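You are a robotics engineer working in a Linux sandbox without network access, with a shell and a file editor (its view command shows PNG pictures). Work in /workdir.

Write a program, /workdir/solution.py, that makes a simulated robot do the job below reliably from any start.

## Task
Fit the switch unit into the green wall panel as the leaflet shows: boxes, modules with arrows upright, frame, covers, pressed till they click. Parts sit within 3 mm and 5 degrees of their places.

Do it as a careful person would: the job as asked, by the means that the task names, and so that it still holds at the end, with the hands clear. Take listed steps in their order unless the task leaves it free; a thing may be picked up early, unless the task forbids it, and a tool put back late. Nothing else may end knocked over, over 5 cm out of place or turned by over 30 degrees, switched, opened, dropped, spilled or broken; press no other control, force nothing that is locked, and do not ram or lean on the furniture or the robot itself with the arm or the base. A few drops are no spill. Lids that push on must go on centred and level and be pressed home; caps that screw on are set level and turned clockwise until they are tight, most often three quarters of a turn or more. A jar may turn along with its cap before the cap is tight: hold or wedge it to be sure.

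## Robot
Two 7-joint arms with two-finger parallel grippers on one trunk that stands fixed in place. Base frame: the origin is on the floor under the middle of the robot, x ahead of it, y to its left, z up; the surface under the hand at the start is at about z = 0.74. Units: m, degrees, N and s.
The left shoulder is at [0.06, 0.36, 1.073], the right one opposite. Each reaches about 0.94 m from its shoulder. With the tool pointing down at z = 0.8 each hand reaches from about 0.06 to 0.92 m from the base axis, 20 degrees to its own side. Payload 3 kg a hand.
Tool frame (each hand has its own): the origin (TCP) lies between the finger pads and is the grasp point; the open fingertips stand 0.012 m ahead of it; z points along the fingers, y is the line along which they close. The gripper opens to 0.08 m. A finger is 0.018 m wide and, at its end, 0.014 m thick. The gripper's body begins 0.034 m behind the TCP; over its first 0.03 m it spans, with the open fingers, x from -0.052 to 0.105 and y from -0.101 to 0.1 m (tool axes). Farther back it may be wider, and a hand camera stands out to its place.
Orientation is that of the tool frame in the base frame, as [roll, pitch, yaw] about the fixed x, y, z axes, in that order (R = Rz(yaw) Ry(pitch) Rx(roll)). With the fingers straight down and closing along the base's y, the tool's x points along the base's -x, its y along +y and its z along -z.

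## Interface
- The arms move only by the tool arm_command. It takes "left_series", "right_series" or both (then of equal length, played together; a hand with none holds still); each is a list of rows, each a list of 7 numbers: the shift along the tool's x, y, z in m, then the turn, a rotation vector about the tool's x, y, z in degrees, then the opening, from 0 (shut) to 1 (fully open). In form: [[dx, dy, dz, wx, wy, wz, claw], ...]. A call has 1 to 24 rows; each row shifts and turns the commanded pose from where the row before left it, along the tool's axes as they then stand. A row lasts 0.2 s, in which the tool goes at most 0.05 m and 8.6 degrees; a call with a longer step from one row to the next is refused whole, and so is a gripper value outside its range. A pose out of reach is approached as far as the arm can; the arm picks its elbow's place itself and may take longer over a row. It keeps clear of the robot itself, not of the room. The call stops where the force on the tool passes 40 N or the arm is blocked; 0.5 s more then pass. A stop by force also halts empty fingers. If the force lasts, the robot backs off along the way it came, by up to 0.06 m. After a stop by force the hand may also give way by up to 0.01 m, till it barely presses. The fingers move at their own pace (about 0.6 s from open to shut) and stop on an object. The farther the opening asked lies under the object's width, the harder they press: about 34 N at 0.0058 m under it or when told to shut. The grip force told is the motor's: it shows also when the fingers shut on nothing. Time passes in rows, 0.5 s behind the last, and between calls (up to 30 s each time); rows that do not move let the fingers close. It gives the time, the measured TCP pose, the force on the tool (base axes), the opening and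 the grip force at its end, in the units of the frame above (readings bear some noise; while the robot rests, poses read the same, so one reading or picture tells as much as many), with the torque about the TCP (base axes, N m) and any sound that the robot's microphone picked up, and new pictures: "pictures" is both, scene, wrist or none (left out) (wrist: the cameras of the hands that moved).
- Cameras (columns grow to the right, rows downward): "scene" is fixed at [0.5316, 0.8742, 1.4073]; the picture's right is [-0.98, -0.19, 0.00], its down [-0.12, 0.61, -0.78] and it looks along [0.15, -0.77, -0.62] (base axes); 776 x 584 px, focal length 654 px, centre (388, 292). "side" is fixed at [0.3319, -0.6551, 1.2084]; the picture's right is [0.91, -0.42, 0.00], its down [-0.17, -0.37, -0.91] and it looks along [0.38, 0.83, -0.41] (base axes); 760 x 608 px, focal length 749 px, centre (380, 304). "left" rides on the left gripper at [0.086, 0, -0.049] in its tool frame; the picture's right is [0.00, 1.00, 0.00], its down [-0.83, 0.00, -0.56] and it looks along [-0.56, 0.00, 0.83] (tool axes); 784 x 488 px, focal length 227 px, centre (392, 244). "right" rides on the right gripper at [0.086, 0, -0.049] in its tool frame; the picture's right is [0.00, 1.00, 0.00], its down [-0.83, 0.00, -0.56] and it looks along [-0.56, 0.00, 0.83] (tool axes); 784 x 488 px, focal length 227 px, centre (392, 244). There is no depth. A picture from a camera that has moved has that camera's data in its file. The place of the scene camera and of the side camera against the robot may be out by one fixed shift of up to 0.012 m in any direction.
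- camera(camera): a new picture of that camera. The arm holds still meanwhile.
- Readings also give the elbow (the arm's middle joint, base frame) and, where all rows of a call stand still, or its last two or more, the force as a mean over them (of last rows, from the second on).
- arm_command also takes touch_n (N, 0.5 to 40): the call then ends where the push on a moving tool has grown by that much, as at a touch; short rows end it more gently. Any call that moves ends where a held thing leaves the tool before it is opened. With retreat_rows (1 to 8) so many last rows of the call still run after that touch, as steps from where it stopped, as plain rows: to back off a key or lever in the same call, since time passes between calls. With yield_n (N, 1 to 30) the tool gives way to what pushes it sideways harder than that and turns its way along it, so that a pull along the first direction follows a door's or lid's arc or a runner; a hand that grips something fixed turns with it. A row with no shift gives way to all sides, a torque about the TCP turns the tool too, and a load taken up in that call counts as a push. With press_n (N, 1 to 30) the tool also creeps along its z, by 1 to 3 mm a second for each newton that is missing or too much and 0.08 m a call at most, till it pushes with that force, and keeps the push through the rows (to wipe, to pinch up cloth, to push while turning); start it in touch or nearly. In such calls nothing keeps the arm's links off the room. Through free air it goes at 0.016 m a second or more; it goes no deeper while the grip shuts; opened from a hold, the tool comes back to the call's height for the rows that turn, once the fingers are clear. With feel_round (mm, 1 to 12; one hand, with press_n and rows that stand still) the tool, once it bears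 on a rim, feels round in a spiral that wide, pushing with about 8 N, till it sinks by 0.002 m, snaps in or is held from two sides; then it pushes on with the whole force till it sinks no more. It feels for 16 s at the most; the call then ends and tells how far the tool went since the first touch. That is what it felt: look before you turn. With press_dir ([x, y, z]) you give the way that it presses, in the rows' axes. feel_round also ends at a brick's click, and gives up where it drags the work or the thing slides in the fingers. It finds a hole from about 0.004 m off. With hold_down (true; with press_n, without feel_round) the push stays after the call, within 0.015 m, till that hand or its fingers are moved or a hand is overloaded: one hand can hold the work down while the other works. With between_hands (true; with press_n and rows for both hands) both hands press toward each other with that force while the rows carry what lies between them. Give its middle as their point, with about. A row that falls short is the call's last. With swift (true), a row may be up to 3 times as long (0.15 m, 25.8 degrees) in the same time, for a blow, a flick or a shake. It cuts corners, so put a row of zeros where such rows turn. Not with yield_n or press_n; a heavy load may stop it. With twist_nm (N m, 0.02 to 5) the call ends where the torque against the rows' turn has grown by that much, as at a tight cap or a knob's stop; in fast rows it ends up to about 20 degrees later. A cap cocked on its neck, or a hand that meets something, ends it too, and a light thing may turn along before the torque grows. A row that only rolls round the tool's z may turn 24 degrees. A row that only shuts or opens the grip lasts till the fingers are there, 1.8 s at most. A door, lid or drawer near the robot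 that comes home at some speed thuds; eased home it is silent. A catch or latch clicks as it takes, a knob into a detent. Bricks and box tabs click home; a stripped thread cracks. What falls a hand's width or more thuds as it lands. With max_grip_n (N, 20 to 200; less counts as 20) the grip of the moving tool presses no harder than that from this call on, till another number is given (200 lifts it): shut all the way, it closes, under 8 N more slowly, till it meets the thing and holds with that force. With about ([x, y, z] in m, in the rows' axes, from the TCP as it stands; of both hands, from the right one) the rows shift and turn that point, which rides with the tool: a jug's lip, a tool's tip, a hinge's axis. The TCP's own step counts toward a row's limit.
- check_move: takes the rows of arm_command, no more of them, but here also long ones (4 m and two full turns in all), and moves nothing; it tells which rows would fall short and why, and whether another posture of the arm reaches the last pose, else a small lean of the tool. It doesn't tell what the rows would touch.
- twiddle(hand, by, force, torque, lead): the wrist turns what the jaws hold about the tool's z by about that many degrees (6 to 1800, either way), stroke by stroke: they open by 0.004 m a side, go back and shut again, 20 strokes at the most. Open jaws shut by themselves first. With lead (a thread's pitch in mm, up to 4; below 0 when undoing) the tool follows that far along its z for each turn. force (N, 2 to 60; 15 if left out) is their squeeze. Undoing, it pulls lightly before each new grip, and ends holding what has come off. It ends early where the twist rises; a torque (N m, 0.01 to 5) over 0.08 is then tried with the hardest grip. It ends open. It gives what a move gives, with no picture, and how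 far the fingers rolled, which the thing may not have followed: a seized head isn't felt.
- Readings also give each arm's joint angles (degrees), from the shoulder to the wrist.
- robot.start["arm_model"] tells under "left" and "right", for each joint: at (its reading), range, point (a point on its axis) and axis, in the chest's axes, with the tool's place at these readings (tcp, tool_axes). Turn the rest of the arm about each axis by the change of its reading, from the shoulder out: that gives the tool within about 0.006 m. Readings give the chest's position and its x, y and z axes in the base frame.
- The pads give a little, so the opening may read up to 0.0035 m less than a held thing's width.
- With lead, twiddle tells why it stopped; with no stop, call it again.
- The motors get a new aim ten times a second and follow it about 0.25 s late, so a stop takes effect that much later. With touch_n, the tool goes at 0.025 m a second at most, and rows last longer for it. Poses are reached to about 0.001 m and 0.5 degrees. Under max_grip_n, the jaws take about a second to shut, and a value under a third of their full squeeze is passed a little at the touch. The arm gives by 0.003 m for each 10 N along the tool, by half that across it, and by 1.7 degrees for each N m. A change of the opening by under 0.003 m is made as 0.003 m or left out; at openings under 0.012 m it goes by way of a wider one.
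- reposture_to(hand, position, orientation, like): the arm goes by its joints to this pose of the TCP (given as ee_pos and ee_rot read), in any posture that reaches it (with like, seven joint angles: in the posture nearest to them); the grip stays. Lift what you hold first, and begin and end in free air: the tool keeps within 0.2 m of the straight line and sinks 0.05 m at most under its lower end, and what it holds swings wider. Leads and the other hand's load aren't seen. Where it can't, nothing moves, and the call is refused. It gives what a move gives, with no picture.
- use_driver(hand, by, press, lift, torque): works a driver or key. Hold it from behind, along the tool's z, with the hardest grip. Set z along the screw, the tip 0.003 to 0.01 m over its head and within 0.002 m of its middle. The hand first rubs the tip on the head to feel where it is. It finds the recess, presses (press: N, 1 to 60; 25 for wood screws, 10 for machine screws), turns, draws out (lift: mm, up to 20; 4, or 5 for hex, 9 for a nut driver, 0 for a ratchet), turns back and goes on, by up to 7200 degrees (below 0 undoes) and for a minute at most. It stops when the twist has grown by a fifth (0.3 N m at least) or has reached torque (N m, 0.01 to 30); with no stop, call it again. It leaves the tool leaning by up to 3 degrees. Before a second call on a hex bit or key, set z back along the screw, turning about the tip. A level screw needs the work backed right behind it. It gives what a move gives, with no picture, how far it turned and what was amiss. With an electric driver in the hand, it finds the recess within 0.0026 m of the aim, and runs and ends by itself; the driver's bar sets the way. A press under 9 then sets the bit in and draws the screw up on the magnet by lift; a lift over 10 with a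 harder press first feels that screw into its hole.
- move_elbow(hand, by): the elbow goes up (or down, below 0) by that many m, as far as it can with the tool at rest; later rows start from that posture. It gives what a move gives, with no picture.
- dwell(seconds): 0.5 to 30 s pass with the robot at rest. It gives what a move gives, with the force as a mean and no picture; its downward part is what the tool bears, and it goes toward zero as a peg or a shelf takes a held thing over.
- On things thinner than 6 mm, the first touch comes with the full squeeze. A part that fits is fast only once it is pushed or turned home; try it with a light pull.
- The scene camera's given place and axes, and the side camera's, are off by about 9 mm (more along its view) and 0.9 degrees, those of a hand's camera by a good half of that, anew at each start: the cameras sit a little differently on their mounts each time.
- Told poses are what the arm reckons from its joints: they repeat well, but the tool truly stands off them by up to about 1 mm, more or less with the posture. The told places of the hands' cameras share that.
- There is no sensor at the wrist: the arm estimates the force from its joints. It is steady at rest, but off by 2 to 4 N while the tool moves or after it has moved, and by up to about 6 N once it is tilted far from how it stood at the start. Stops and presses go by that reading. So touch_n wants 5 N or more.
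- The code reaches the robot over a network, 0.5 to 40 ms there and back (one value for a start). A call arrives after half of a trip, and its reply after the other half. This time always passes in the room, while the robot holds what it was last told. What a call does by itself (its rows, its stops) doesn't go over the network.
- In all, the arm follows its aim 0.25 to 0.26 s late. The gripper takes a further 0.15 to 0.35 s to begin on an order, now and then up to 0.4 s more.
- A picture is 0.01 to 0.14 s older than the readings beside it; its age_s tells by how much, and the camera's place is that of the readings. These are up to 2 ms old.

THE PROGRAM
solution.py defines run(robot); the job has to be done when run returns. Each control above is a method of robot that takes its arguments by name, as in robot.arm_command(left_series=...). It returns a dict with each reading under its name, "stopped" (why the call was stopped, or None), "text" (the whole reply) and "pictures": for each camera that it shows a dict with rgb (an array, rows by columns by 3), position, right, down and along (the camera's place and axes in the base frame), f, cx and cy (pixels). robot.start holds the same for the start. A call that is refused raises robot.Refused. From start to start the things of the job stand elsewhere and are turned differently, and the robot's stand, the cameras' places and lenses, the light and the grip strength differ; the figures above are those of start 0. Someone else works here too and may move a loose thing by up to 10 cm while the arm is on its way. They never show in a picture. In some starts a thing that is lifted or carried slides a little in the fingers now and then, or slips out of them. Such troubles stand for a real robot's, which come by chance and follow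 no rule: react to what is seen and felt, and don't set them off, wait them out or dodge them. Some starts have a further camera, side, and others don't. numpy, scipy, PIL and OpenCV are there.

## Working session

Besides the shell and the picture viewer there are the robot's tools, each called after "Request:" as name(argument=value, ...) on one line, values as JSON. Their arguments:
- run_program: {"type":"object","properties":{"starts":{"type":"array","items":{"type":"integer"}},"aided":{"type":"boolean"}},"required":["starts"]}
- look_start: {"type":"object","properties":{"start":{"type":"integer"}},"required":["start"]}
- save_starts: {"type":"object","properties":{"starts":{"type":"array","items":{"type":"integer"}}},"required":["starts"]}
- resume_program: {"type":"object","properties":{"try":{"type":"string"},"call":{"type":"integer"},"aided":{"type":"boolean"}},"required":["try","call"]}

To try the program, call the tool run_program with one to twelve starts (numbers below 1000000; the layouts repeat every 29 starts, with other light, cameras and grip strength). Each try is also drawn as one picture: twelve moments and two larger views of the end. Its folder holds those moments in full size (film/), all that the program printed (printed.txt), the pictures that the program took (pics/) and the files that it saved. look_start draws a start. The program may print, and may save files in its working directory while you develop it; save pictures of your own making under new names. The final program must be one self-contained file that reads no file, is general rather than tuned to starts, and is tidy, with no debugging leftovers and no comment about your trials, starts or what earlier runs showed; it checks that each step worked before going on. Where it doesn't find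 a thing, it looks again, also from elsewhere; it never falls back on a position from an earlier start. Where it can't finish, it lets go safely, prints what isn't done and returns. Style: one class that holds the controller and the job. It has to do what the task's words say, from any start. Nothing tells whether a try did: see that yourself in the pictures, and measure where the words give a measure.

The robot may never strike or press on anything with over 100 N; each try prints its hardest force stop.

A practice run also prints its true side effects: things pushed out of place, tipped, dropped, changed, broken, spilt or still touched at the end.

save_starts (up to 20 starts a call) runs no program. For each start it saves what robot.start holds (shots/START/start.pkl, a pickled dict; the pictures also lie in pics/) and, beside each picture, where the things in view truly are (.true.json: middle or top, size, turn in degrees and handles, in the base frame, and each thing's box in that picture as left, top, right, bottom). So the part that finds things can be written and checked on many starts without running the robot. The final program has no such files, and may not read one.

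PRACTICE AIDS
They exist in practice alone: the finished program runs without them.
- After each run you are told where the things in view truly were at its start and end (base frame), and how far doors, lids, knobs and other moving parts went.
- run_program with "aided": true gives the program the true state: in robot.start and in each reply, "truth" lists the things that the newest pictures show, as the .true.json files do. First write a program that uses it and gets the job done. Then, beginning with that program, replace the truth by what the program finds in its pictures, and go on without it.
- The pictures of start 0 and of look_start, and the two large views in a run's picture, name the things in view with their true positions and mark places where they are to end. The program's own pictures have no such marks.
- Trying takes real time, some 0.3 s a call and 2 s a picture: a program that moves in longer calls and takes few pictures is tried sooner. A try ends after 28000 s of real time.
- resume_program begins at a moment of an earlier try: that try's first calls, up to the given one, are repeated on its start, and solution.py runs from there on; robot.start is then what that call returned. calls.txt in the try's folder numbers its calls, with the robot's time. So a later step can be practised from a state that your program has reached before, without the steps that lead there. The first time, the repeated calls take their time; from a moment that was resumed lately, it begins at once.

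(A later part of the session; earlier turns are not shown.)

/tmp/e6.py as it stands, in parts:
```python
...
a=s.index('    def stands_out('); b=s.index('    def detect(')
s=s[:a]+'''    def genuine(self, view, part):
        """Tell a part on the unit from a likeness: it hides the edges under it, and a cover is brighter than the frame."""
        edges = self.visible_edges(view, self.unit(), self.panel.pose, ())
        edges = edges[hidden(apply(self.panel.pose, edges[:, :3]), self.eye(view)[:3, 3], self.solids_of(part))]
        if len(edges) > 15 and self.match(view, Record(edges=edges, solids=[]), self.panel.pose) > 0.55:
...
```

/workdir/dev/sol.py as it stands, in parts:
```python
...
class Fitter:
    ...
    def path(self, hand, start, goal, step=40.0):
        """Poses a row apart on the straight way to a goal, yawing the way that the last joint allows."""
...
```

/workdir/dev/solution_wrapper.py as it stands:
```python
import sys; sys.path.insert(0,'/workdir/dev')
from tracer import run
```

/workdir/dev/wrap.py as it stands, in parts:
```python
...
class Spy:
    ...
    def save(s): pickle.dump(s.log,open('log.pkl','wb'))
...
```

View /workdir/view/a.png

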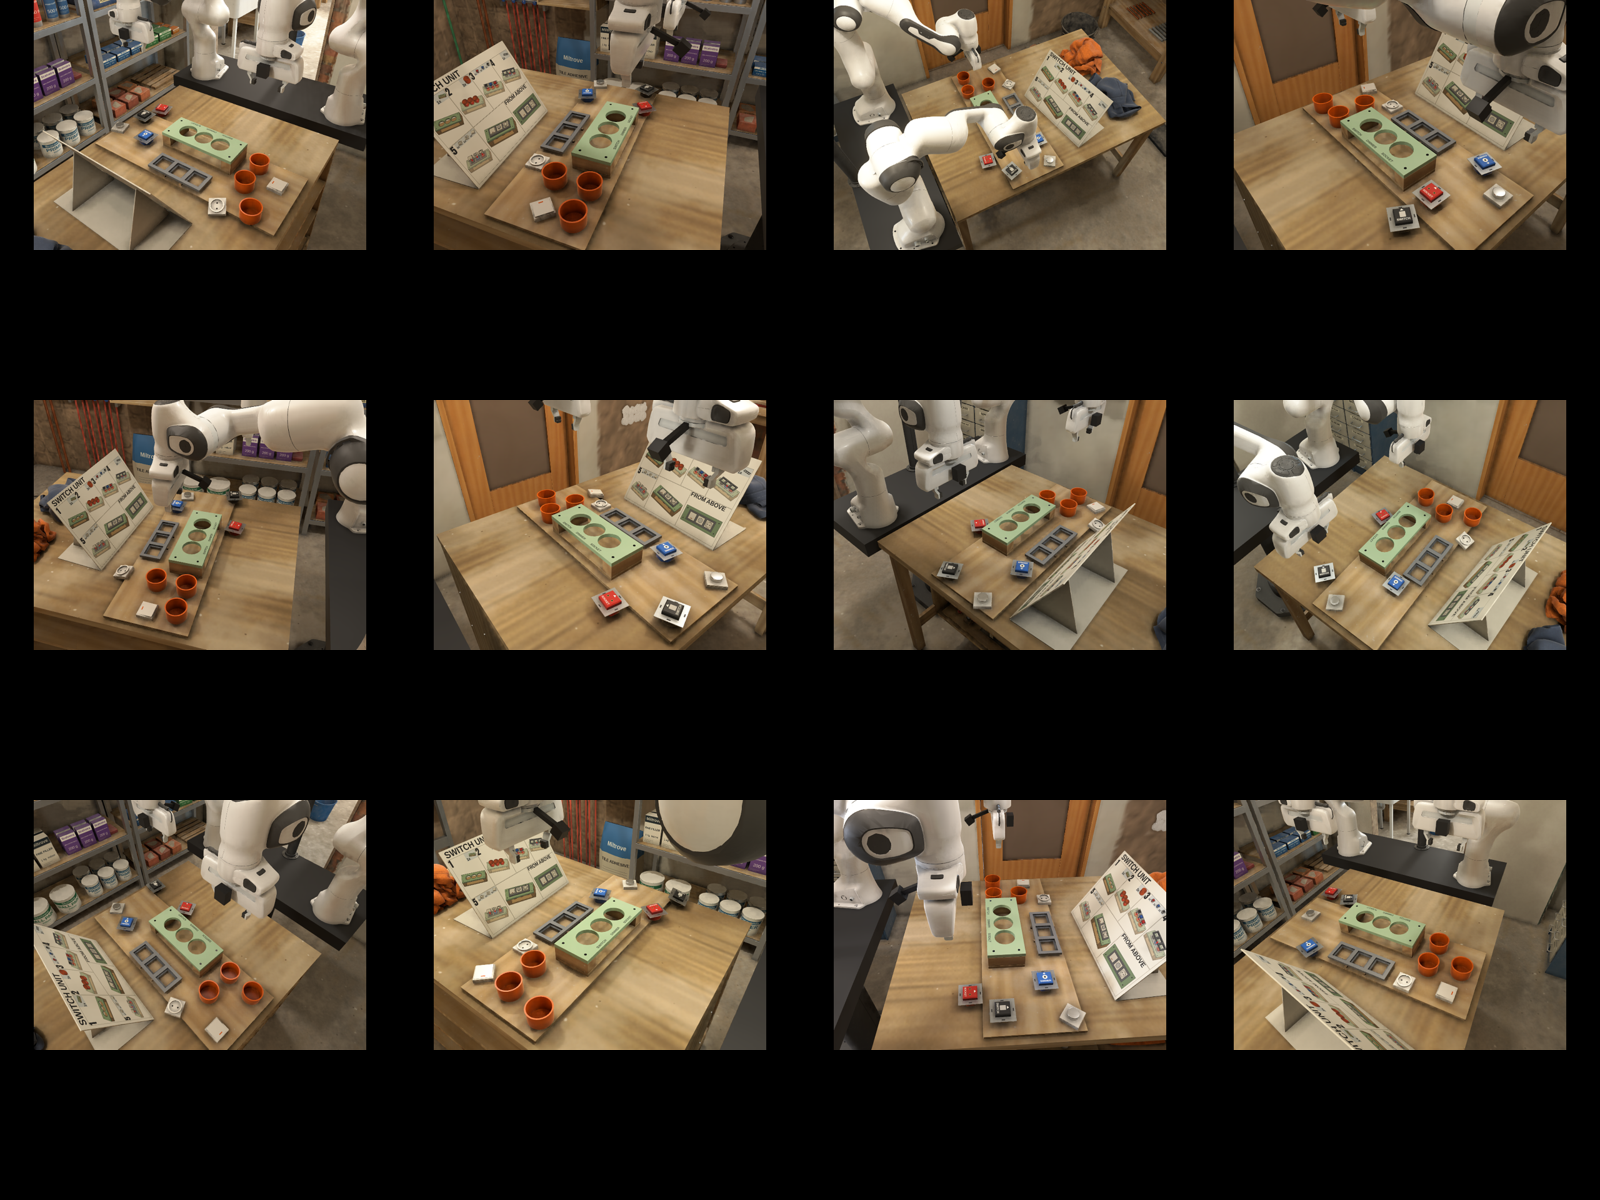

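```bash
cd /workdir && python3 - <<'E'
from PIL import Image
import glob
W=Image.new('RGB',(1680,1260))
for i,s in enumerate(range(4001,4013)):
    fs=sorted(glob.glob(f'runs/039_start{s}/pics/*_right.png'))
    im=Image.open(fs[2]).convert('RGB').rotate(180)
    W.paste(im.crop((242,20,542,190)).resize((560,315),Image.LANCZOS),((i%3)*560,(i//3)*315))
W.save('view/a.png')
E
```

```text
(no output)
```

View /workdir/view/a.png

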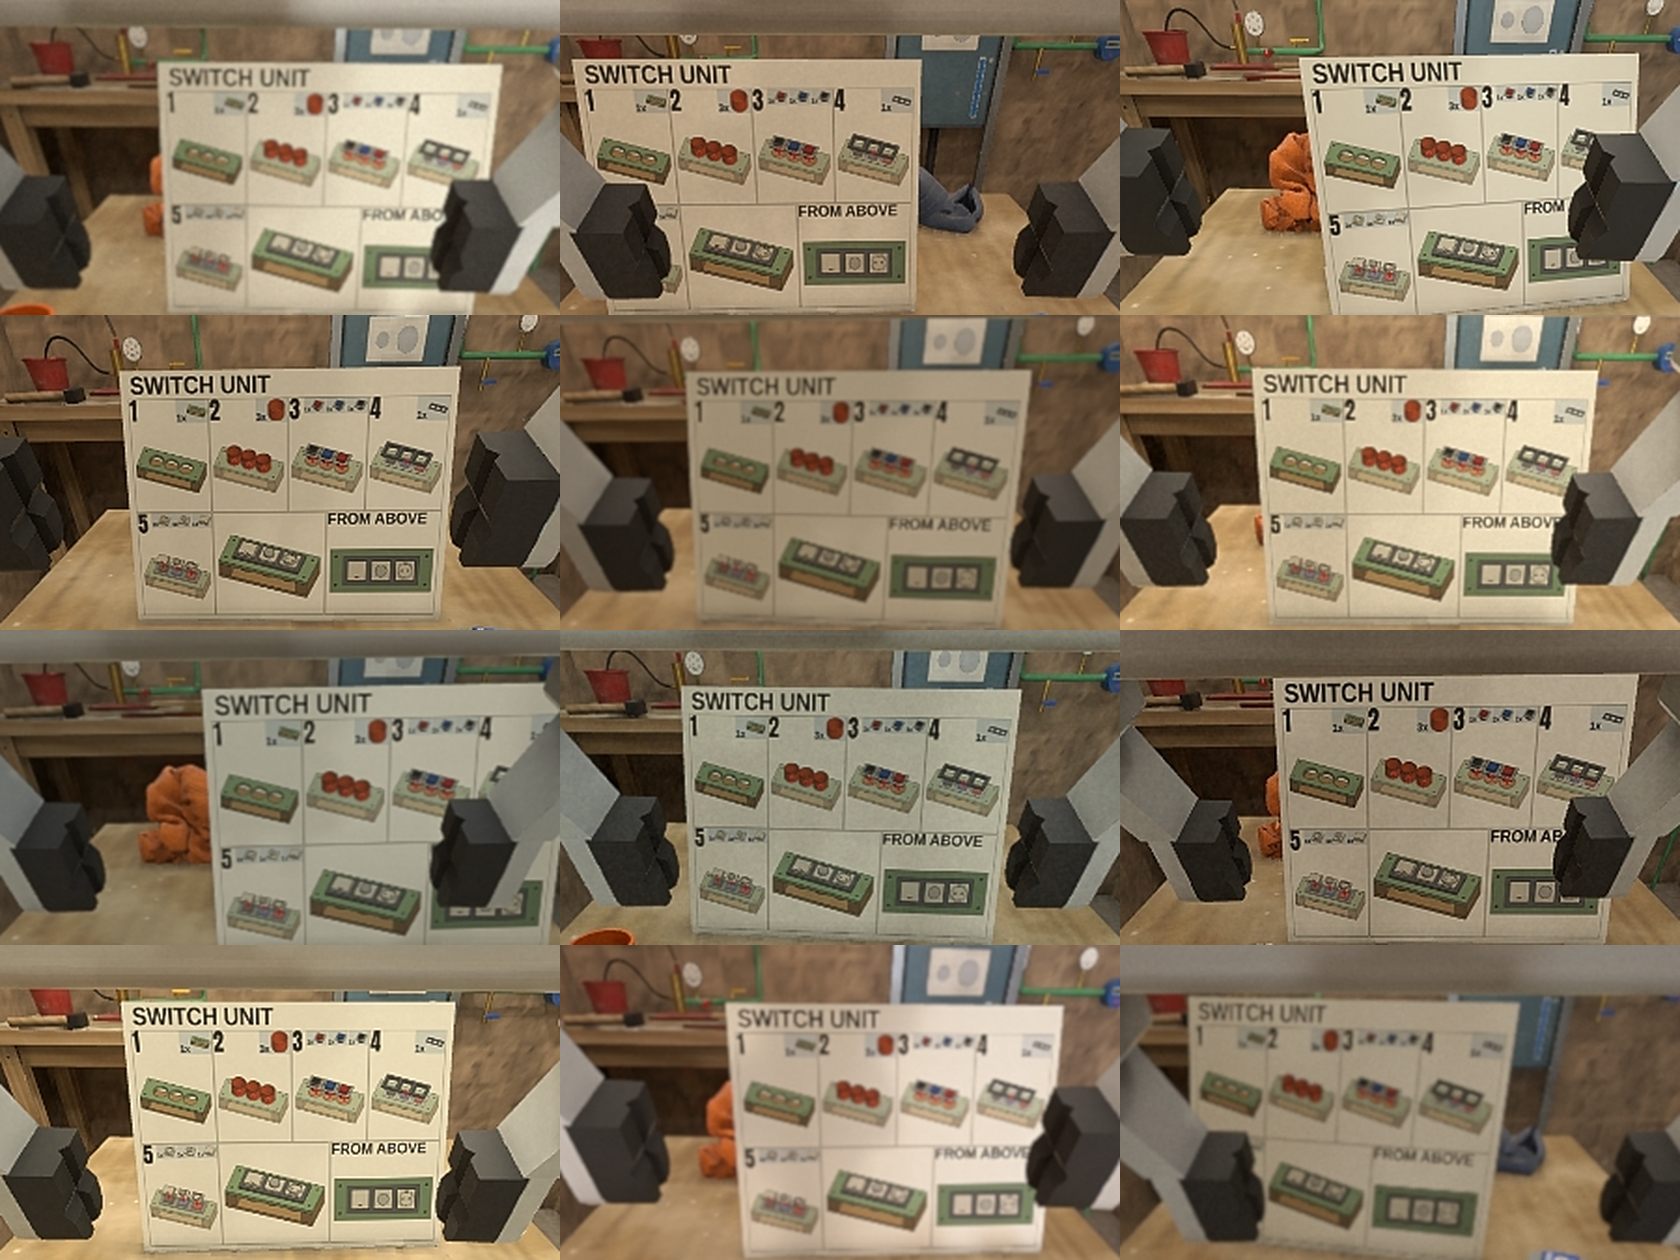

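Request:
run_program(starts=[4013,4014,4015,4016,4017,4018,4019,4020,4021,4022,4023,4024])

```text
start 4013: the program ran to its end; ended at 479 s after 291 calls; force stops 0; side effects: none; picture: runs/040_start4013/film.png
truly, at the start (base frame, m): grey triple frame middle [0.8, 0.1, 0.764], turned -90.0 degrees; orange cavity box middle [0.625, 0.317, 0.775], turned -90.0 degrees; orange cavity box middle [0.69, 0.42, 0.775], turned -91.0 degrees; orange cavity box middle [0.73, 0.317, 0.775], turned -90.0 degrees; black switch module middle [0.616, -0.238, 0.772], turned 99.0 degrees; rocker cover middle [0.874, 0.377, 0.756], turned -29.0 degrees; blue dimmer module middle [0.76, -0.083, 0.772], turned 1.0 degrees; knob cover middle [0.808, -0.25, 0.764], turned 149.0 degrees; red socket module middle [0.546, -0.114, 0.766], turned -81.0 degrees; socket cover middle [0.815, 0.27, 0.761], turned -90.0 degrees; green wall panel middle [0.65, 0.1, 0.784], turned -90.0 degrees; switch kit board middle [0.71, 0.1, 0.75], turned -90.0 degrees
truly, at the end (base frame, m): grey triple frame middle [0.651, 0.1, 0.824], turned -90.0 degrees; orange cavity box middle [0.65, 0.029, 0.794], turned -120.0 degrees; orange cavity box middle [0.65, 0.1, 0.794], turned -121.0 degrees; orange cavity box middle [0.65, 0.171, 0.794], turned -95.0 degrees; black switch module middle [0.65, 0.171, 0.811], turned -90.0 degrees; rocker cover middle [0.65, 0.171, 0.83], turned -91.0 degrees; blue dimmer module middle [0.65, 0.1, 0.811], turned -90.0 degrees; knob cover middle [0.65, 0.1, 0.834], turned -180.0 degrees; red socket module middle [0.65, 0.029, 0.811], turned -90.0 degrees; socket cover middle [0.65, 0.029, 0.831], turned -90.0 degrees

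start 4014: the program ran to its end; ended at 494 s after 279 calls; force stops 0; side effects: none; picture: runs/040_start4014/film.png
truly, at the start (base frame, m): grey triple frame middle [0.75, 0.15, 0.764], turned -90.0 degrees; orange cavity box middle [0.575, 0.367, 0.775], turned -90.0 degrees; orange cavity box middle [0.679, 0.475, 0.775], turned 36.0 degrees; orange cavity box middle [0.68, 0.367, 0.775], turned -90.0 degrees; black switch module middle [0.552, -0.191, 0.772], turned -52.0 degrees; rocker cover middle [0.791, 0.466, 0.761], turned -10.0 degrees; blue dimmer module middle [0.64, -0.081, 0.772], turned -161.0 degrees; knob cover middle [0.752, -0.209, 0.764], turned -179.0 degrees; red socket module middle [0.506, -0.08, 0.768], turned -33.0 degrees; socket cover middle [0.765, 0.32, 0.761], turned -90.0 degrees; green wall panel middle [0.6, 0.15, 0.784], turned -90.0 degrees; switch kit board middle [0.66, 0.15, 0.75], turned -90.0 degrees
truly, at the end (base frame, m): grey triple frame middle [0.601, 0.151, 0.824], turned -90.0 degrees; orange cavity box middle [0.601, 0.08, 0.794], turned -122.0 degrees; orange cavity box middle [0.601, 0.222, 0.794], turned 12.0 degrees; orange cavity box middle [0.601, 0.151, 0.794], turned -116.0 degrees; black switch module middle [0.601, 0.222, 0.811], turned -90.0 degrees; rocker cover middle [0.601, 0.222, 0.83], turned -90.0 degrees; blue dimmer module middle [0.601, 0.151, 0.811], turned -90.0 degrees; knob cover middle [0.601, 0.151, 0.834], turned -179.0 degrees; red socket module middle [0.601, 0.08, 0.811], turned -90.0 degrees; socket cover middle [0.601, 0.08, 0.831], turned -90.0 degrees
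Trying again: the right hand was stopped: stopped in row 1 (right hand): the held thing left the tool; the commanded pose is now the measured one.

start 4015: the program ran to its end; ended at 482 s after 291 calls; force stops 0; side effects: none; picture: runs/040_start4015/film.png
truly, at the start (base frame, m): grey triple frame middle [0.75, 0.0, 0.764], turned -90.0 degrees; orange cavity box middle [0.575, 0.217, 0.775], turned -90.0 degrees; orange cavity box middle [0.559, 0.323, 0.775], turned 164.0 degrees; orange cavity box middle [0.68, 0.217, 0.775], turned -90.0 degrees; black switch module middle [0.528, -0.343, 0.772], turned -109.0 degrees; rocker cover middle [0.697, 0.326, 0.761], turned -40.0 degrees; blue dimmer module middle [0.75, -0.238, 0.772], turned 176.0 degrees; knob cover middle [0.664, -0.359, 0.764], turned 127.0 degrees; red socket module middle [0.487, -0.209, 0.76], turned 1.0 degrees; socket cover middle [0.765, 0.17, 0.761], turned -90.0 degrees; green wall panel middle [0.6, 0.0, 0.784], turned -90.0 degrees; switch kit board middle [0.66, 0.0, 0.75], turned -90.0 degrees; switch unit leaflet middle [0.952, -0.018, 0.873], turned -98.0 degrees
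truly, at the end (base frame, m): grey triple frame middle [0.6, -0.001, 0.824], turned -90.0 degrees; orange cavity box middle [0.6, -0.072, 0.794], turned -124.0 degrees; orange cavity box middle [0.6, -0.001, 0.794], turned 130.0 degrees; orange cavity box middle [0.6, 0.07, 0.794], turned -114.0 degrees; black switch module middle [0.6, 0.07, 0.811], turned -90.0 degrees; rocker cover middle [0.6, 0.07, 0.83], turned -91.0 degrees; blue dimmer module middle [0.6, -0.001, 0.811], turned -90.0 degrees; knob cover middle [0.6, -0.001, 0.834], turned -179.0 degrees; red socket module middle [0.6, -0.072, 0.811], turned -90.0 degrees; socket cover middle [0.6, -0.072, 0.831], turned -90.0 degrees

start 4016: the program ran to its end; ended at 504 s after 297 calls; force stops 0; side effects: none; picture: runs/040_start4016/film.png
truly, at the start (base frame, m): grey triple frame middle [0.75, 0.15, 0.764], turned -90.0 degrees; orange cavity box middle [0.56, 0.371, 0.775], turned -86.0 degrees; orange cavity box middle [0.575, 0.47, 0.775], turned -90.0 degrees; orange cavity box middle [0.68, 0.367, 0.775], turned -90.0 degrees; black switch module middle [0.505, -0.185, 0.767], turned -2.0 degrees; rocker cover middle [0.781, 0.45, 0.761], turned 63.0 degrees; blue dimmer module middle [0.748, -0.059, 0.772], turned -14.0 degrees; knob cover middle [0.773, -0.2, 0.764], turned -33.0 degrees; red socket module middle [0.575, -0.067, 0.772], turned -90.0 degrees; socket cover middle [0.766, 0.356, 0.761], turned -73.0 degrees; green wall panel middle [0.6, 0.15, 0.784], turned -90.0 degrees; switch kit board middle [0.66, 0.15, 0.75], turned -90.0 degrees
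truly, at the end (base frame, m): grey triple frame middle [0.601, 0.149, 0.824], turned -90.0 degrees; orange cavity box middle [0.601, 0.15, 0.794], turned -111.0 degrees; orange cavity box middle [0.601, 0.221, 0.794], turned -116.0 degrees; orange cavity box middle [0.601, 0.079, 0.794], turned -123.0 degrees; black switch module middle [0.601, 0.221, 0.811], turned -90.0 degrees; rocker cover middle [0.601, 0.221, 0.83], turned -91.0 degrees; blue dimmer module middle [0.601, 0.15, 0.811], turned -90.0 degrees; knob cover middle [0.601, 0.15, 0.834], turned 0.0 degrees; red socket module middle [0.601, 0.079, 0.811], turned -90.0 degrees; socket cover middle [0.601, 0.079, 0.831], turned -90.0 degrees

start 4017: the program ran to its end; ended at 486 s after 283 calls; force stops 0; side effects: none; picture: runs/040_start4017/film.png
truly, at the start (base frame, m): grey triple frame middle [0.8, 0.0, 0.764], turned -90.0 degrees; orange cavity box middle [0.625, 0.217, 0.775], turned -90.0 degrees; orange cavity box middle [0.625, 0.32, 0.775], turned -90.0 degrees; orange cavity box middle [0.73, 0.217, 0.775], turned -90.0 degrees; black switch module middle [0.556, -0.339, 0.768], turned 28.0 degrees; rocker cover middle [0.73, 0.315, 0.761], turned -90.0 degrees; blue dimmer module middle [0.802, -0.206, 0.772], turned -150.0 degrees; knob cover middle [0.783, -0.344, 0.764], turned -164.0 degrees; red socket module middle [0.536, -0.232, 0.76], turned 91.0 degrees; socket cover middle [0.848, 0.212, 0.761], turned -42.0 degrees; green wall panel middle [0.65, 0.0, 0.784], turned -90.0 degrees; switch kit board middle [0.71, 0.0, 0.75], turned -90.0 degrees
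truly, at the end (base frame, m): grey triple frame middle [0.651, 0.0, 0.824], turned -90.0 degrees; orange cavity box middle [0.65, 0.071, 0.794], turned -87.0 degrees; orange cavity box middle [0.65, 0.0, 0.794], turned -120.0 degrees; orange cavity box middle [0.65, -0.071, 0.794], turned -126.0 degrees; black switch module middle [0.65, 0.071, 0.811], turned -90.0 degrees; rocker cover middle [0.65, 0.071, 0.83], turned -89.0 degrees; blue dimmer module middle [0.65, 0.0, 0.811], turned -90.0 degrees; knob cover middle [0.65, 0.0, 0.834], turned -90.0 degrees; red socket module middle [0.65, -0.071, 0.811], turned -90.0 degrees; socket cover middle [0.65, -0.071, 0.831], turned -91.0 degrees

start 4018: the program ran to its end; ended at 480 s after 276 calls; force stops 1, the hardest at 40 N; side effects: none; picture: runs/040_start4018/film.png
truly, at the start (base frame, m): grey triple frame middle [0.8, 0.15, 0.764], turned -90.0 degrees; orange cavity box middle [0.639, 0.445, 0.775], turned -94.0 degrees; orange cavity box middle [0.83, 0.442, 0.775], turned 171.0 degrees; orange cavity box middle [0.712, 0.354, 0.775], turned -4.0 degrees; black switch module middle [0.546, -0.189, 0.766], turned -165.0 degrees; rocker cover middle [0.73, 0.465, 0.761], turned -90.0 degrees; blue dimmer module middle [0.763, -0.081, 0.772], turned 56.0 degrees; knob cover middle [0.769, -0.186, 0.764], turned 164.0 degrees; red socket module middle [0.625, -0.067, 0.772], turned -90.0 degrees; socket cover middle [0.862, 0.332, 0.758], turned 3.0 degrees; green wall panel middle [0.65, 0.15, 0.784], turned -90.0 degrees
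truly, at the end (base frame, m): grey triple frame middle [0.65, 0.15, 0.824], turned -90.0 degrees; orange cavity box middle [0.65, 0.221, 0.794], turned -119.0 degrees; orange cavity box middle [0.65, 0.15, 0.794], turned 145.0 degrees; orange cavity box middle [0.65, 0.079, 0.794], turned -35.0 degrees; black switch module middle [0.65, 0.221, 0.811], turned -90.0 degrees; rocker cover middle [0.65, 0.221, 0.83], turned -90.0 degrees; blue dimmer module middle [0.65, 0.15, 0.811], turned -89.0 degrees; knob cover middle [0.65, 0.15, 0.834], turned 179.0 degrees; red socket module middle [0.65, 0.079, 0.811], turned -90.0 degrees; socket cover middle [0.65, 0.079, 0.831], turned -90.0 degrees

start 4019: the program ran to its end; ended at 457 s after 262 calls; force stops 0; side effects: none; picture: runs/040_start4019/film.png
truly, at the start (base frame, m): grey triple frame middle [0.7, 0.05, 0.764], turned -90.0 degrees; orange cavity box middle [0.525, 0.267, 0.775], turned -90.0 degrees; orange cavity box middle [0.586, 0.369, 0.775], turned -105.0 degrees; orange cavity box middle [0.63, 0.267, 0.775], turned -90.0 degrees; black switch module middle [0.525, -0.27, 0.772], turned -90.0 degrees; rocker cover middle [0.784, 0.312, 0.755], turned 131.0 degrees; blue dimmer module middle [0.718, -0.127, 0.772], turned 159.0 degrees; knob cover middle [0.627, -0.31, 0.764], turned 39.0 degrees; red socket module middle [0.43, -0.213, 0.76], turned 172.0 degrees; socket cover middle [0.715, 0.22, 0.761], turned -90.0 degrees; green wall panel middle [0.55, 0.05, 0.784], turned -90.0 degrees; switch kit board middle [0.61, 0.05, 0.75], turned -90.0 degrees
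truly, at the end (base frame, m): grey triple frame middle [0.55, 0.049, 0.824], turned -90.0 degrees; orange cavity box middle [0.551, -0.021, 0.794], turned -115.0 degrees; orange cavity box middle [0.551, 0.121, 0.794], turned -130.0 degrees; orange cavity box middle [0.551, 0.05, 0.794], turned -116.0 degrees; black switch module middle [0.551, 0.121, 0.811], turned -90.0 degrees; rocker cover middle [0.551, 0.121, 0.83], turned -91.0 degrees; blue dimmer module middle [0.551, 0.05, 0.811], turned -90.0 degrees; knob cover middle [0.551, 0.05, 0.834], turned 90.0 degrees; red socket module middle [0.551, -0.021, 0.811], turned -90.0 degrees; socket cover middle [0.551, -0.021, 0.831], turned -90.0 degrees

start 4020: the program ran to its end; ended at 524 s after 318 calls; force stops 0; side effects: none; picture: runs/040_start4020/film.png
truly, at the start (base frame, m): grey triple frame middle [0.75, 0.0, 0.764], turned -90.0 degrees; orange cavity box middle [0.575, 0.217, 0.775], turned -90.0 degrees; orange cavity box middle [0.575, 0.32, 0.775], turned -90.0 degrees; orange cavity box middle [0.68, 0.217, 0.775], turned -90.0 degrees; black switch module middle [0.563, -0.341, 0.772], turned 156.0 degrees; rocker cover middle [0.74, 0.305, 0.761], turned 141.0 degrees; blue dimmer module middle [0.812, -0.225, 0.768], turned 105.0 degrees; knob cover middle [0.705, -0.324, 0.764], turned 87.0 degrees; red socket module middle [0.541, -0.207, 0.772], turned 163.0 degrees; socket cover middle [0.795, 0.218, 0.761], turned 16.0 degrees; green wall panel middle [0.6, 0.0, 0.784], turned -90.0 degrees; switch kit board middle [0.66, 0.0, 0.75], turned -90.0 degrees
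truly, at the end (base frame, m): grey triple frame middle [0.601, 0.0, 0.824], turned -90.0 degrees; orange cavity box middle [0.601, 0.071, 0.794], turned -95.0 degrees; orange cavity box middle [0.601, 0.0, 0.794], turned -124.0 degrees; orange cavity box middle [0.601, -0.071, 0.794], turned -120.0 degrees; black switch module middle [0.601, 0.071, 0.811], turned -90.0 degrees; rocker cover middle [0.601, 0.071, 0.83], turned -90.0 degrees; blue dimmer module middle [0.601, 0.0, 0.811], turned -90.0 degrees; knob cover middle [0.601, 0.0, 0.834], turned 91.0 degrees; red socket module middle [0.601, -0.071, 0.811], turned -90.0 degrees; socket cover middle [0.601, -0.071, 0.831], turned -90.0 degrees
Trying again: the dimmer module does not go into its seat.

start 4021: the program ran to its end; ended at 456 s after 262 calls; force stops 0; side effects: none; picture: runs/040_start4021/film.png
truly, at the start (base frame, m): grey triple frame middle [0.7, 0.1, 0.764], turned -90.0 degrees; orange cavity box middle [0.525, 0.317, 0.775], turned -90.0 degrees; orange cavity box middle [0.525, 0.42, 0.775], turned -90.0 degrees; orange cavity box middle [0.63, 0.317, 0.775], turned -90.0 degrees; black switch module middle [0.486, -0.209, 0.772], turned -167.0 degrees; rocker cover middle [0.753, 0.358, 0.76], turned -140.0 degrees; blue dimmer module middle [0.689, -0.104, 0.772], turned 142.0 degrees; knob cover middle [0.724, -0.237, 0.764], turned 11.0 degrees; red socket module middle [0.525, -0.117, 0.772], turned -90.0 degrees; socket cover middle [0.715, 0.27, 0.761], turned -90.0 degrees; green wall panel middle [0.55, 0.1, 0.784], turned -90.0 degrees; switch kit board middle [0.61, 0.1, 0.75], turned -90.0 degrees
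truly, at the end (base frame, m): grey triple frame middle [0.551, 0.1, 0.824], turned -90.0 degrees; orange cavity box middle [0.551, 0.171, 0.794], turned -116.0 degrees; orange cavity box middle [0.551, 0.1, 0.794], turned -123.0 degrees; orange cavity box middle [0.551, 0.029, 0.794], turned -123.0 degrees; black switch module middle [0.551, 0.171, 0.811], turned -90.0 degrees; rocker cover middle [0.551, 0.171, 0.83], turned -90.0 degrees; blue dimmer module middle [0.551, 0.1, 0.811], turned -90.0 degrees; knob cover middle [0.551, 0.1, 0.834], turned 90.0 degrees; red socket module middle [0.551, 0.029, 0.811], turned -90.0 degrees; socket cover middle [0.551, 0.029, 0.831], turned -91.0 degrees

start 4022: the program ran to its end; ended at 618 s after 340 calls; force stops 0; side effects: none; picture: runs/040_start4022/film.png
truly, at the start (base frame, m): grey triple frame middle [0.75, 0.1, 0.764], turned -90.0 degrees; orange cavity box middle [0.575, 0.317, 0.775], turned -90.0 degrees; orange cavity box middle [0.692, 0.419, 0.775], turned -172.0 degrees; orange cavity box middle [0.68, 0.317, 0.775], turned -90.0 degrees; black switch module middle [0.555, -0.249, 0.772], turned -58.0 degrees; rocker cover middle [0.809, 0.398, 0.758], turned 3.0 degrees; blue dimmer module middle [0.724, -0.081, 0.772], turned 148.0 degrees; knob cover middle [0.764, -0.225, 0.764], turned 16.0 degrees; red socket module middle [0.496, -0.132, 0.766], turned 7.0 degrees; socket cover middle [0.786, 0.281, 0.761], turned 118.0 degrees; green wall panel middle [0.6, 0.1, 0.784], turned -90.0 degrees; switch kit board middle [0.66, 0.1, 0.75], turned -90.0 degrees
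truly, at the end (base frame, m): grey triple frame middle [0.601, 0.099, 0.824], turned -90.0 degrees; orange cavity box middle [0.6, 0.17, 0.794], turned -94.0 degrees; orange cavity box middle [0.6, 0.099, 0.794], turned 161.0 degrees; orange cavity box middle [0.6, 0.028, 0.794], turned -121.0 degrees; black switch module middle [0.6, 0.17, 0.811], turned -90.0 degrees; rocker cover middle [0.6, 0.17, 0.83], turned -91.0 degrees; blue dimmer module middle [0.6, 0.099, 0.811], turned -90.0 degrees; knob cover middle [0.6, 0.099, 0.834], turned 89.0 degrees; red socket module middle [0.6, 0.028, 0.811], turned -90.0 degrees; socket cover middle [0.6, 0.028, 0.831], turned 90.0 degrees
Trying again: the socket module was not where it seemed to be.
Trying again: the rocker cover does not keep still in the fingers.

start 4023: the program ran to its end; ended at 559 s after 296 calls; force stops 0; side effects: none; picture: runs/040_start4023/film.png
truly, at the start (base frame, m): grey triple frame middle [0.85, 0.0, 0.764], turned -90.0 degrees; orange cavity box middle [0.675, 0.217, 0.775], turned -90.0 degrees; orange cavity box middle [0.675, 0.32, 0.775], turned -90.0 degrees; orange cavity box middle [0.78, 0.217, 0.775], turned -90.0 degrees; black switch module middle [0.583, -0.168, 0.76], turned -74.0 degrees; rocker cover middle [0.825, 0.326, 0.761], turned 41.0 degrees; blue dimmer module middle [0.831, -0.175, 0.772], turned 36.0 degrees; knob cover middle [0.697, -0.221, 0.764], turned 114.0 degrees; red socket module middle [0.604, -0.341, 0.767], turned 99.0 degrees; socket cover middle [0.858, 0.219, 0.761], turned 87.0 degrees; green wall panel middle [0.7, 0.0, 0.784], turned -90.0 degrees; switch kit board middle [0.76, 0.0, 0.75], turned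 -90.0 degrees
truly, at the end (base frame, m): grey triple frame middle [0.7, -0.001, 0.824], turned -90.0 degrees; orange cavity box middle [0.699, 0.07, 0.794], turned -92.0 degrees; orange cavity box middle [0.7, -0.001, 0.794], turned -115.0 degrees; orange cavity box middle [0.7, -0.072, 0.794], turned -114.0 degrees; black switch module middle [0.699, 0.07, 0.811], turned -89.0 degrees; rocker cover middle [0.699, 0.07, 0.83], turned -89.0 degrees; blue dimmer module middle [0.7, -0.001, 0.811], turned -89.0 degrees; knob cover middle [0.7, -0.001, 0.834], turned 91.0 degrees; red socket module middle [0.7, -0.072, 0.811], turned -90.0 degrees; socket cover middle [0.7, -0.072, 0.831], turned 91.0 degrees

start 4024: the program ran to its end; ended at 469 s after 276 calls; force stops 0; side effects: none; picture: runs/040_start4024/film.png
truly, at the start (base frame, m): grey triple frame middle [0.8, 0.05, 0.764], turned -90.0 degrees; orange cavity box middle [0.602, 0.258, 0.775], turned 81.0 degrees; orange cavity box middle [0.638, 0.356, 0.775], turned -106.0 degrees; orange cavity box middle [0.73, 0.267, 0.775], turned -90.0 degrees; black switch module middle [0.529, -0.093, 0.76], turned 90.0 degrees; rocker cover middle [0.774, 0.367, 0.761], turned 52.0 degrees; blue dimmer module middle [0.814, -0.128, 0.772], turned -144.0 degrees; knob cover middle [0.709, -0.273, 0.764], turned 77.0 degrees; red socket module middle [0.625, -0.167, 0.772], turned -90.0 degrees; socket cover middle [0.831, 0.263, 0.761], turned 143.0 degrees; green wall panel middle [0.65, 0.05, 0.784], turned -90.0 degrees; switch kit board middle [0.71, 0.05, 0.75], turned -90.0 degrees
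truly, at the end (base frame, m): grey triple frame middle [0.651, 0.049, 0.824], turned -90.0 degrees; orange cavity box middle [0.651, -0.022, 0.794], turned 57.0 degrees; orange cavity box middle [0.651, 0.12, 0.794], turned -140.0 degrees; orange cavity box middle [0.651, 0.049, 0.794], turned -119.0 degrees; black switch module middle [0.651, 0.12, 0.811], turned -90.0 degrees; rocker cover middle [0.651, 0.12, 0.83], turned -91.0 degrees; blue dimmer module middle [0.651, 0.049, 0.811], turned -91.0 degrees; knob cover middle [0.651, 0.049, 0.834], turned 89.0 degrees; red socket module middle [0.651, -0.022, 0.811], turned -91.0 degrees; socket cover middle [0.651, -0.022, 0.831], turned 90.0 degrees
```

```bash
cd /workdir && cat > dev/sheet.py <<'E'
import sys,glob,os
from PIL import Image, ImageDraw
run=glob.glob(f'/workdir/runs/{sys.argv[1]}')[0]; a,b=int(sys.argv[2]),int(sys.argv[3]); w=int(sys.argv[4]) if len(sys.argv)>4 else 260
fs=[f for f in sorted(glob.glob(run+'/pics/*.png')) if a<=int(os.path.basename(f)[:3])<=b and ('left' in f or 'right' in f)]
n=1600//w; h=int(w*0.75)
W=Image.new('RGB',(n*w,h*((len(fs)+n-1)//n)))
for i,f in enumerate(fs):
    im=Image.open(f).convert('RGB'); X,Y=im.size
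    im=im.crop((X/2-Y*2/3,0,X/2+Y*2/3,Y)).resize((w,h),Image.LANCZOS); ImageDraw.Draw(im).text((2,2),os.path.basename(f)[:5],fill='yellow',stroke_width=1,stroke_fill='black')
    W.paste(im,((i%n)*w,(i//n)*h))
W.save('/workdir/view/'+(sys.argv[5] if len(sys.argv)>5 else 'a')+'.png'); print(len(fs))
E
python3 dev/sheet.py 039_start4010 95 200 200 a; python3 dev/sheet.py 039_start4012 95 290 160 b
```

```text
20
42
```

View /workdir/view/a.png

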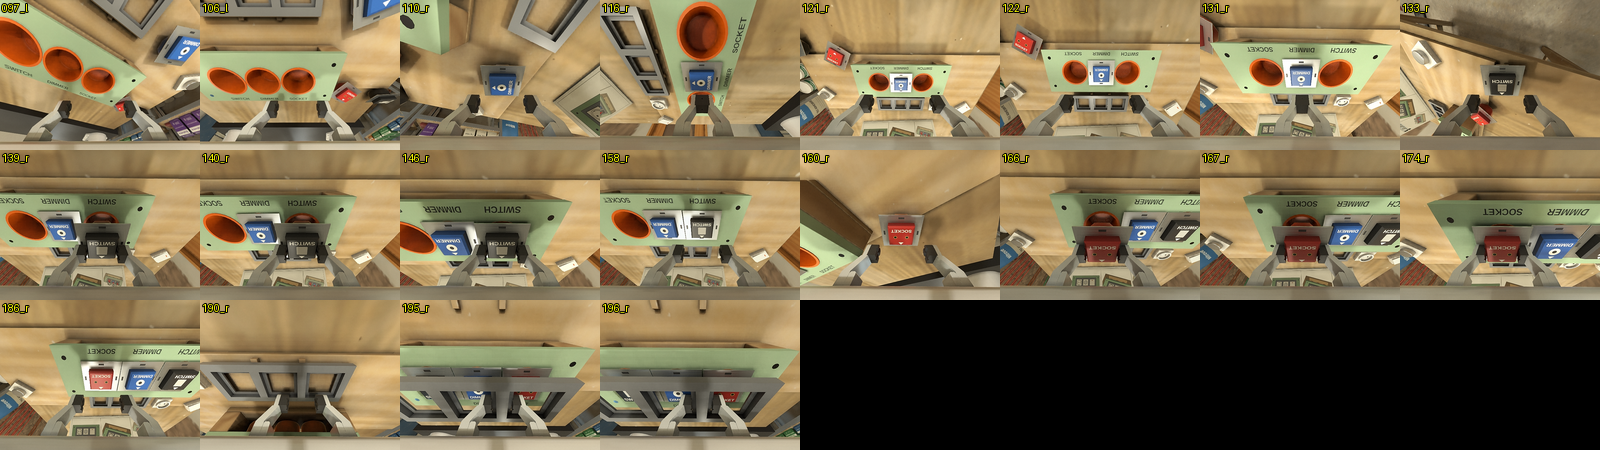

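View /workdir/view/b.png

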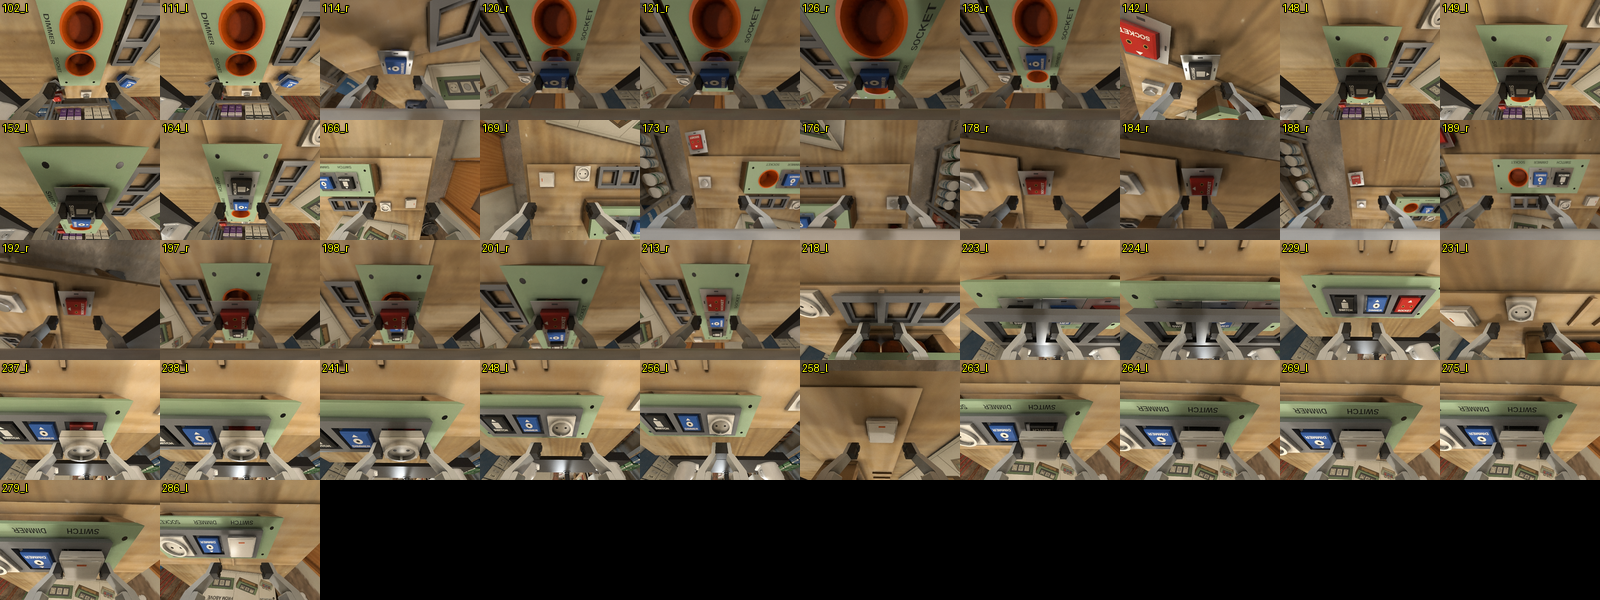

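```bash
cd /workdir && wc -l runs/039_start4012/calls.txt; python3 dev/sheet.py 040_start4020 100 190 200 a; python3 dev/sheet.py 040_start4022 150 340 160 b
```

```text
291 runs/039_start4012/calls.txt
20
49
```

View /workdir/view/a.png

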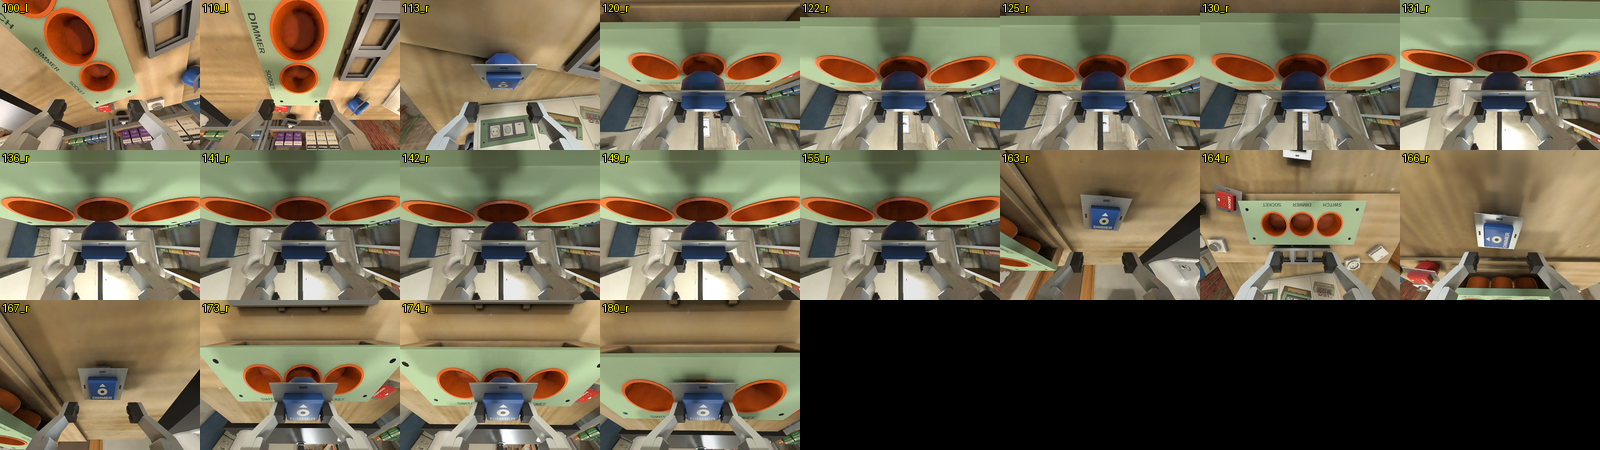

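View /workdir/view/b.png

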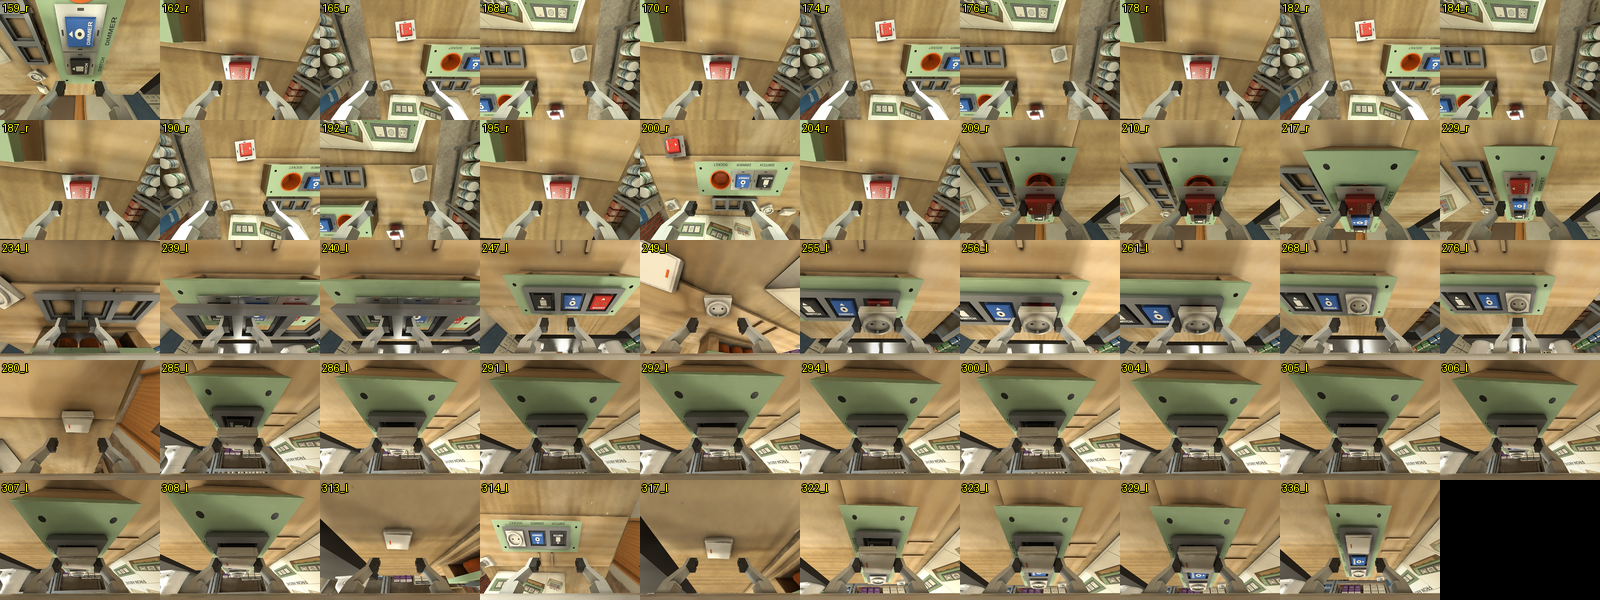

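```bash
cd /workdir && ls runs/039_start4012/pics | tail -3; cp solution.py dev/final_v1.py; cp dev/solution_wrapper.py solution.py
```

```text
318_left.png
326_left.json
326_left.png
```

Request:
run_program(starts=[4022,4020,4007], aided=true)

```text
start 4022: the program ran to its end; ended at 555 s after 309 calls; force stops 0; side effects: none; picture: runs/041_start4022/film.png
truly, at the start (base frame, m): grey triple frame middle [0.75, 0.1, 0.764], turned -90.0 degrees; orange cavity box middle [0.575, 0.317, 0.775], turned -90.0 degrees; orange cavity box middle [0.692, 0.419, 0.775], turned -172.0 degrees; orange cavity box middle [0.68, 0.317, 0.775], turned -90.0 degrees; black switch module middle [0.555, -0.249, 0.772], turned -58.0 degrees; rocker cover middle [0.809, 0.398, 0.758], turned 3.0 degrees; blue dimmer module middle [0.724, -0.081, 0.772], turned 148.0 degrees; knob cover middle [0.764, -0.225, 0.764], turned 16.0 degrees; red socket module middle [0.496, -0.132, 0.766], turned 7.0 degrees; socket cover middle [0.786, 0.281, 0.761], turned 118.0 degrees; green wall panel middle [0.6, 0.1, 0.784], turned -90.0 degrees; switch kit board middle [0.66, 0.1, 0.75], turned -90.0 degrees
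truly, at the end (base frame, m): grey triple frame middle [0.601, 0.099, 0.824], turned -90.0 degrees; orange cavity box middle [0.601, 0.029, 0.794], turned -115.0 degrees; orange cavity box middle [0.601, 0.171, 0.794], turned 151.0 degrees; orange cavity box middle [0.601, 0.1, 0.794], turned -121.0 degrees; black switch module middle [0.601, 0.171, 0.811], turned -90.0 degrees; rocker cover middle [0.601, 0.171, 0.83], turned -89.0 degrees; blue dimmer module middle [0.601, 0.1, 0.811], turned -90.0 degrees; knob cover middle [0.601, 0.1, 0.834], turned 90.0 degrees; red socket module middle [0.601, 0.029, 0.811], turned -90.0 degrees; socket cover middle [0.601, 0.029, 0.831], turned 90.0 degrees
Trying again: the socket module was not where it seemed to be.

start 4020: the program ran to its end; ended at 441 s after 265 calls; force stops 0; side effects: none; picture: runs/041_start4020/film.png
truly, at the start (base frame, m): grey triple frame middle [0.75, 0.0, 0.764], turned -90.0 degrees; orange cavity box middle [0.575, 0.217, 0.775], turned -90.0 degrees; orange cavity box middle [0.575, 0.32, 0.775], turned -90.0 degrees; orange cavity box middle [0.68, 0.217, 0.775], turned -90.0 degrees; black switch module middle [0.563, -0.341, 0.772], turned 156.0 degrees; rocker cover middle [0.74, 0.305, 0.761], turned 141.0 degrees; blue dimmer module middle [0.812, -0.225, 0.768], turned 105.0 degrees; knob cover middle [0.705, -0.324, 0.764], turned 87.0 degrees; red socket module middle [0.541, -0.207, 0.772], turned 163.0 degrees; socket cover middle [0.795, 0.218, 0.761], turned 16.0 degrees; green wall panel middle [0.6, 0.0, 0.784], turned -90.0 degrees; switch kit board middle [0.66, 0.0, 0.75], turned -90.0 degrees
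truly, at the end (base frame, m): grey triple frame middle [0.601, 0.0, 0.824], turned -90.0 degrees; orange cavity box middle [0.601, 0.071, 0.794], turned -92.0 degrees; orange cavity box middle [0.601, 0.0, 0.794], turned -114.0 degrees; orange cavity box middle [0.601, -0.071, 0.794], turned -123.0 degrees; black switch module middle [0.601, 0.071, 0.811], turned -90.0 degrees; rocker cover middle [0.601, 0.071, 0.83], turned -91.0 degrees; blue dimmer module middle [0.601, 0.0, 0.811], turned -91.0 degrees; knob cover middle [0.601, 0.0, 0.834], turned 90.0 degrees; red socket module middle [0.601, -0.071, 0.811], turned -90.0 degrees; socket cover middle [0.601, -0.071, 0.831], turned -90.0 degrees

start 4007: the program ran to its end; ended at 816 s after 353 calls; force stops 0; side effects: none; picture: runs/041_start4007/film.png
truly, at the start (base frame, m): grey triple frame middle [0.7, -0.05, 0.764], turned -90.0 degrees; orange cavity box middle [0.525, 0.167, 0.775], turned -90.0 degrees; orange cavity box middle [0.615, 0.271, 0.775], turned -179.0 degrees; orange cavity box middle [0.63, 0.167, 0.775], turned -90.0 degrees; black switch module middle [0.529, -0.393, 0.772], turned -60.0 degrees; rocker cover middle [0.705, 0.269, 0.761], turned -110.0 degrees; blue dimmer module middle [0.702, -0.231, 0.772], turned -149.0 degrees; knob cover middle [0.684, -0.403, 0.764], turned -50.0 degrees; red socket module middle [0.427, -0.145, 0.76], turned 140.0 degrees; socket cover middle [0.767, 0.168, 0.757], turned 1.0 degrees; green wall panel middle [0.55, -0.05, 0.784], turned -90.0 degrees; switch kit board middle [0.61, -0.05, 0.75], turned -90.0 degrees
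truly, at the end (base frame, m): grey triple frame middle [0.55, -0.05, 0.824], turned -90.0 degrees; orange cavity box middle [0.55, -0.121, 0.794], turned -116.0 degrees; orange cavity box middle [0.55, -0.05, 0.794], turned 152.0 degrees; orange cavity box middle [0.55, 0.021, 0.794], turned -115.0 degrees; black switch module middle [0.55, 0.021, 0.811], turned -90.0 degrees; rocker cover middle [0.55, 0.021, 0.83], turned -90.0 degrees; blue dimmer module middle [0.55, -0.05, 0.811], turned -90.0 degrees; knob cover middle [0.55, -0.05, 0.834], turned 1.0 degrees; red socket module middle [0.55, -0.121, 0.811], turned -90.0 degrees; socket cover middle [0.55, -0.121, 0.831], turned -90.0 degrees
Trying again: the right hand was stopped: stopped in row 14 (right hand): the held thing left the tool; the commanded pose is now the measured one.
Trying again: there is no way to take the socket module.
Trying again: the right hand was stopped: stopped in row 6 (right hand): the held thing left the tool; the commanded pose is now the measured one.
```

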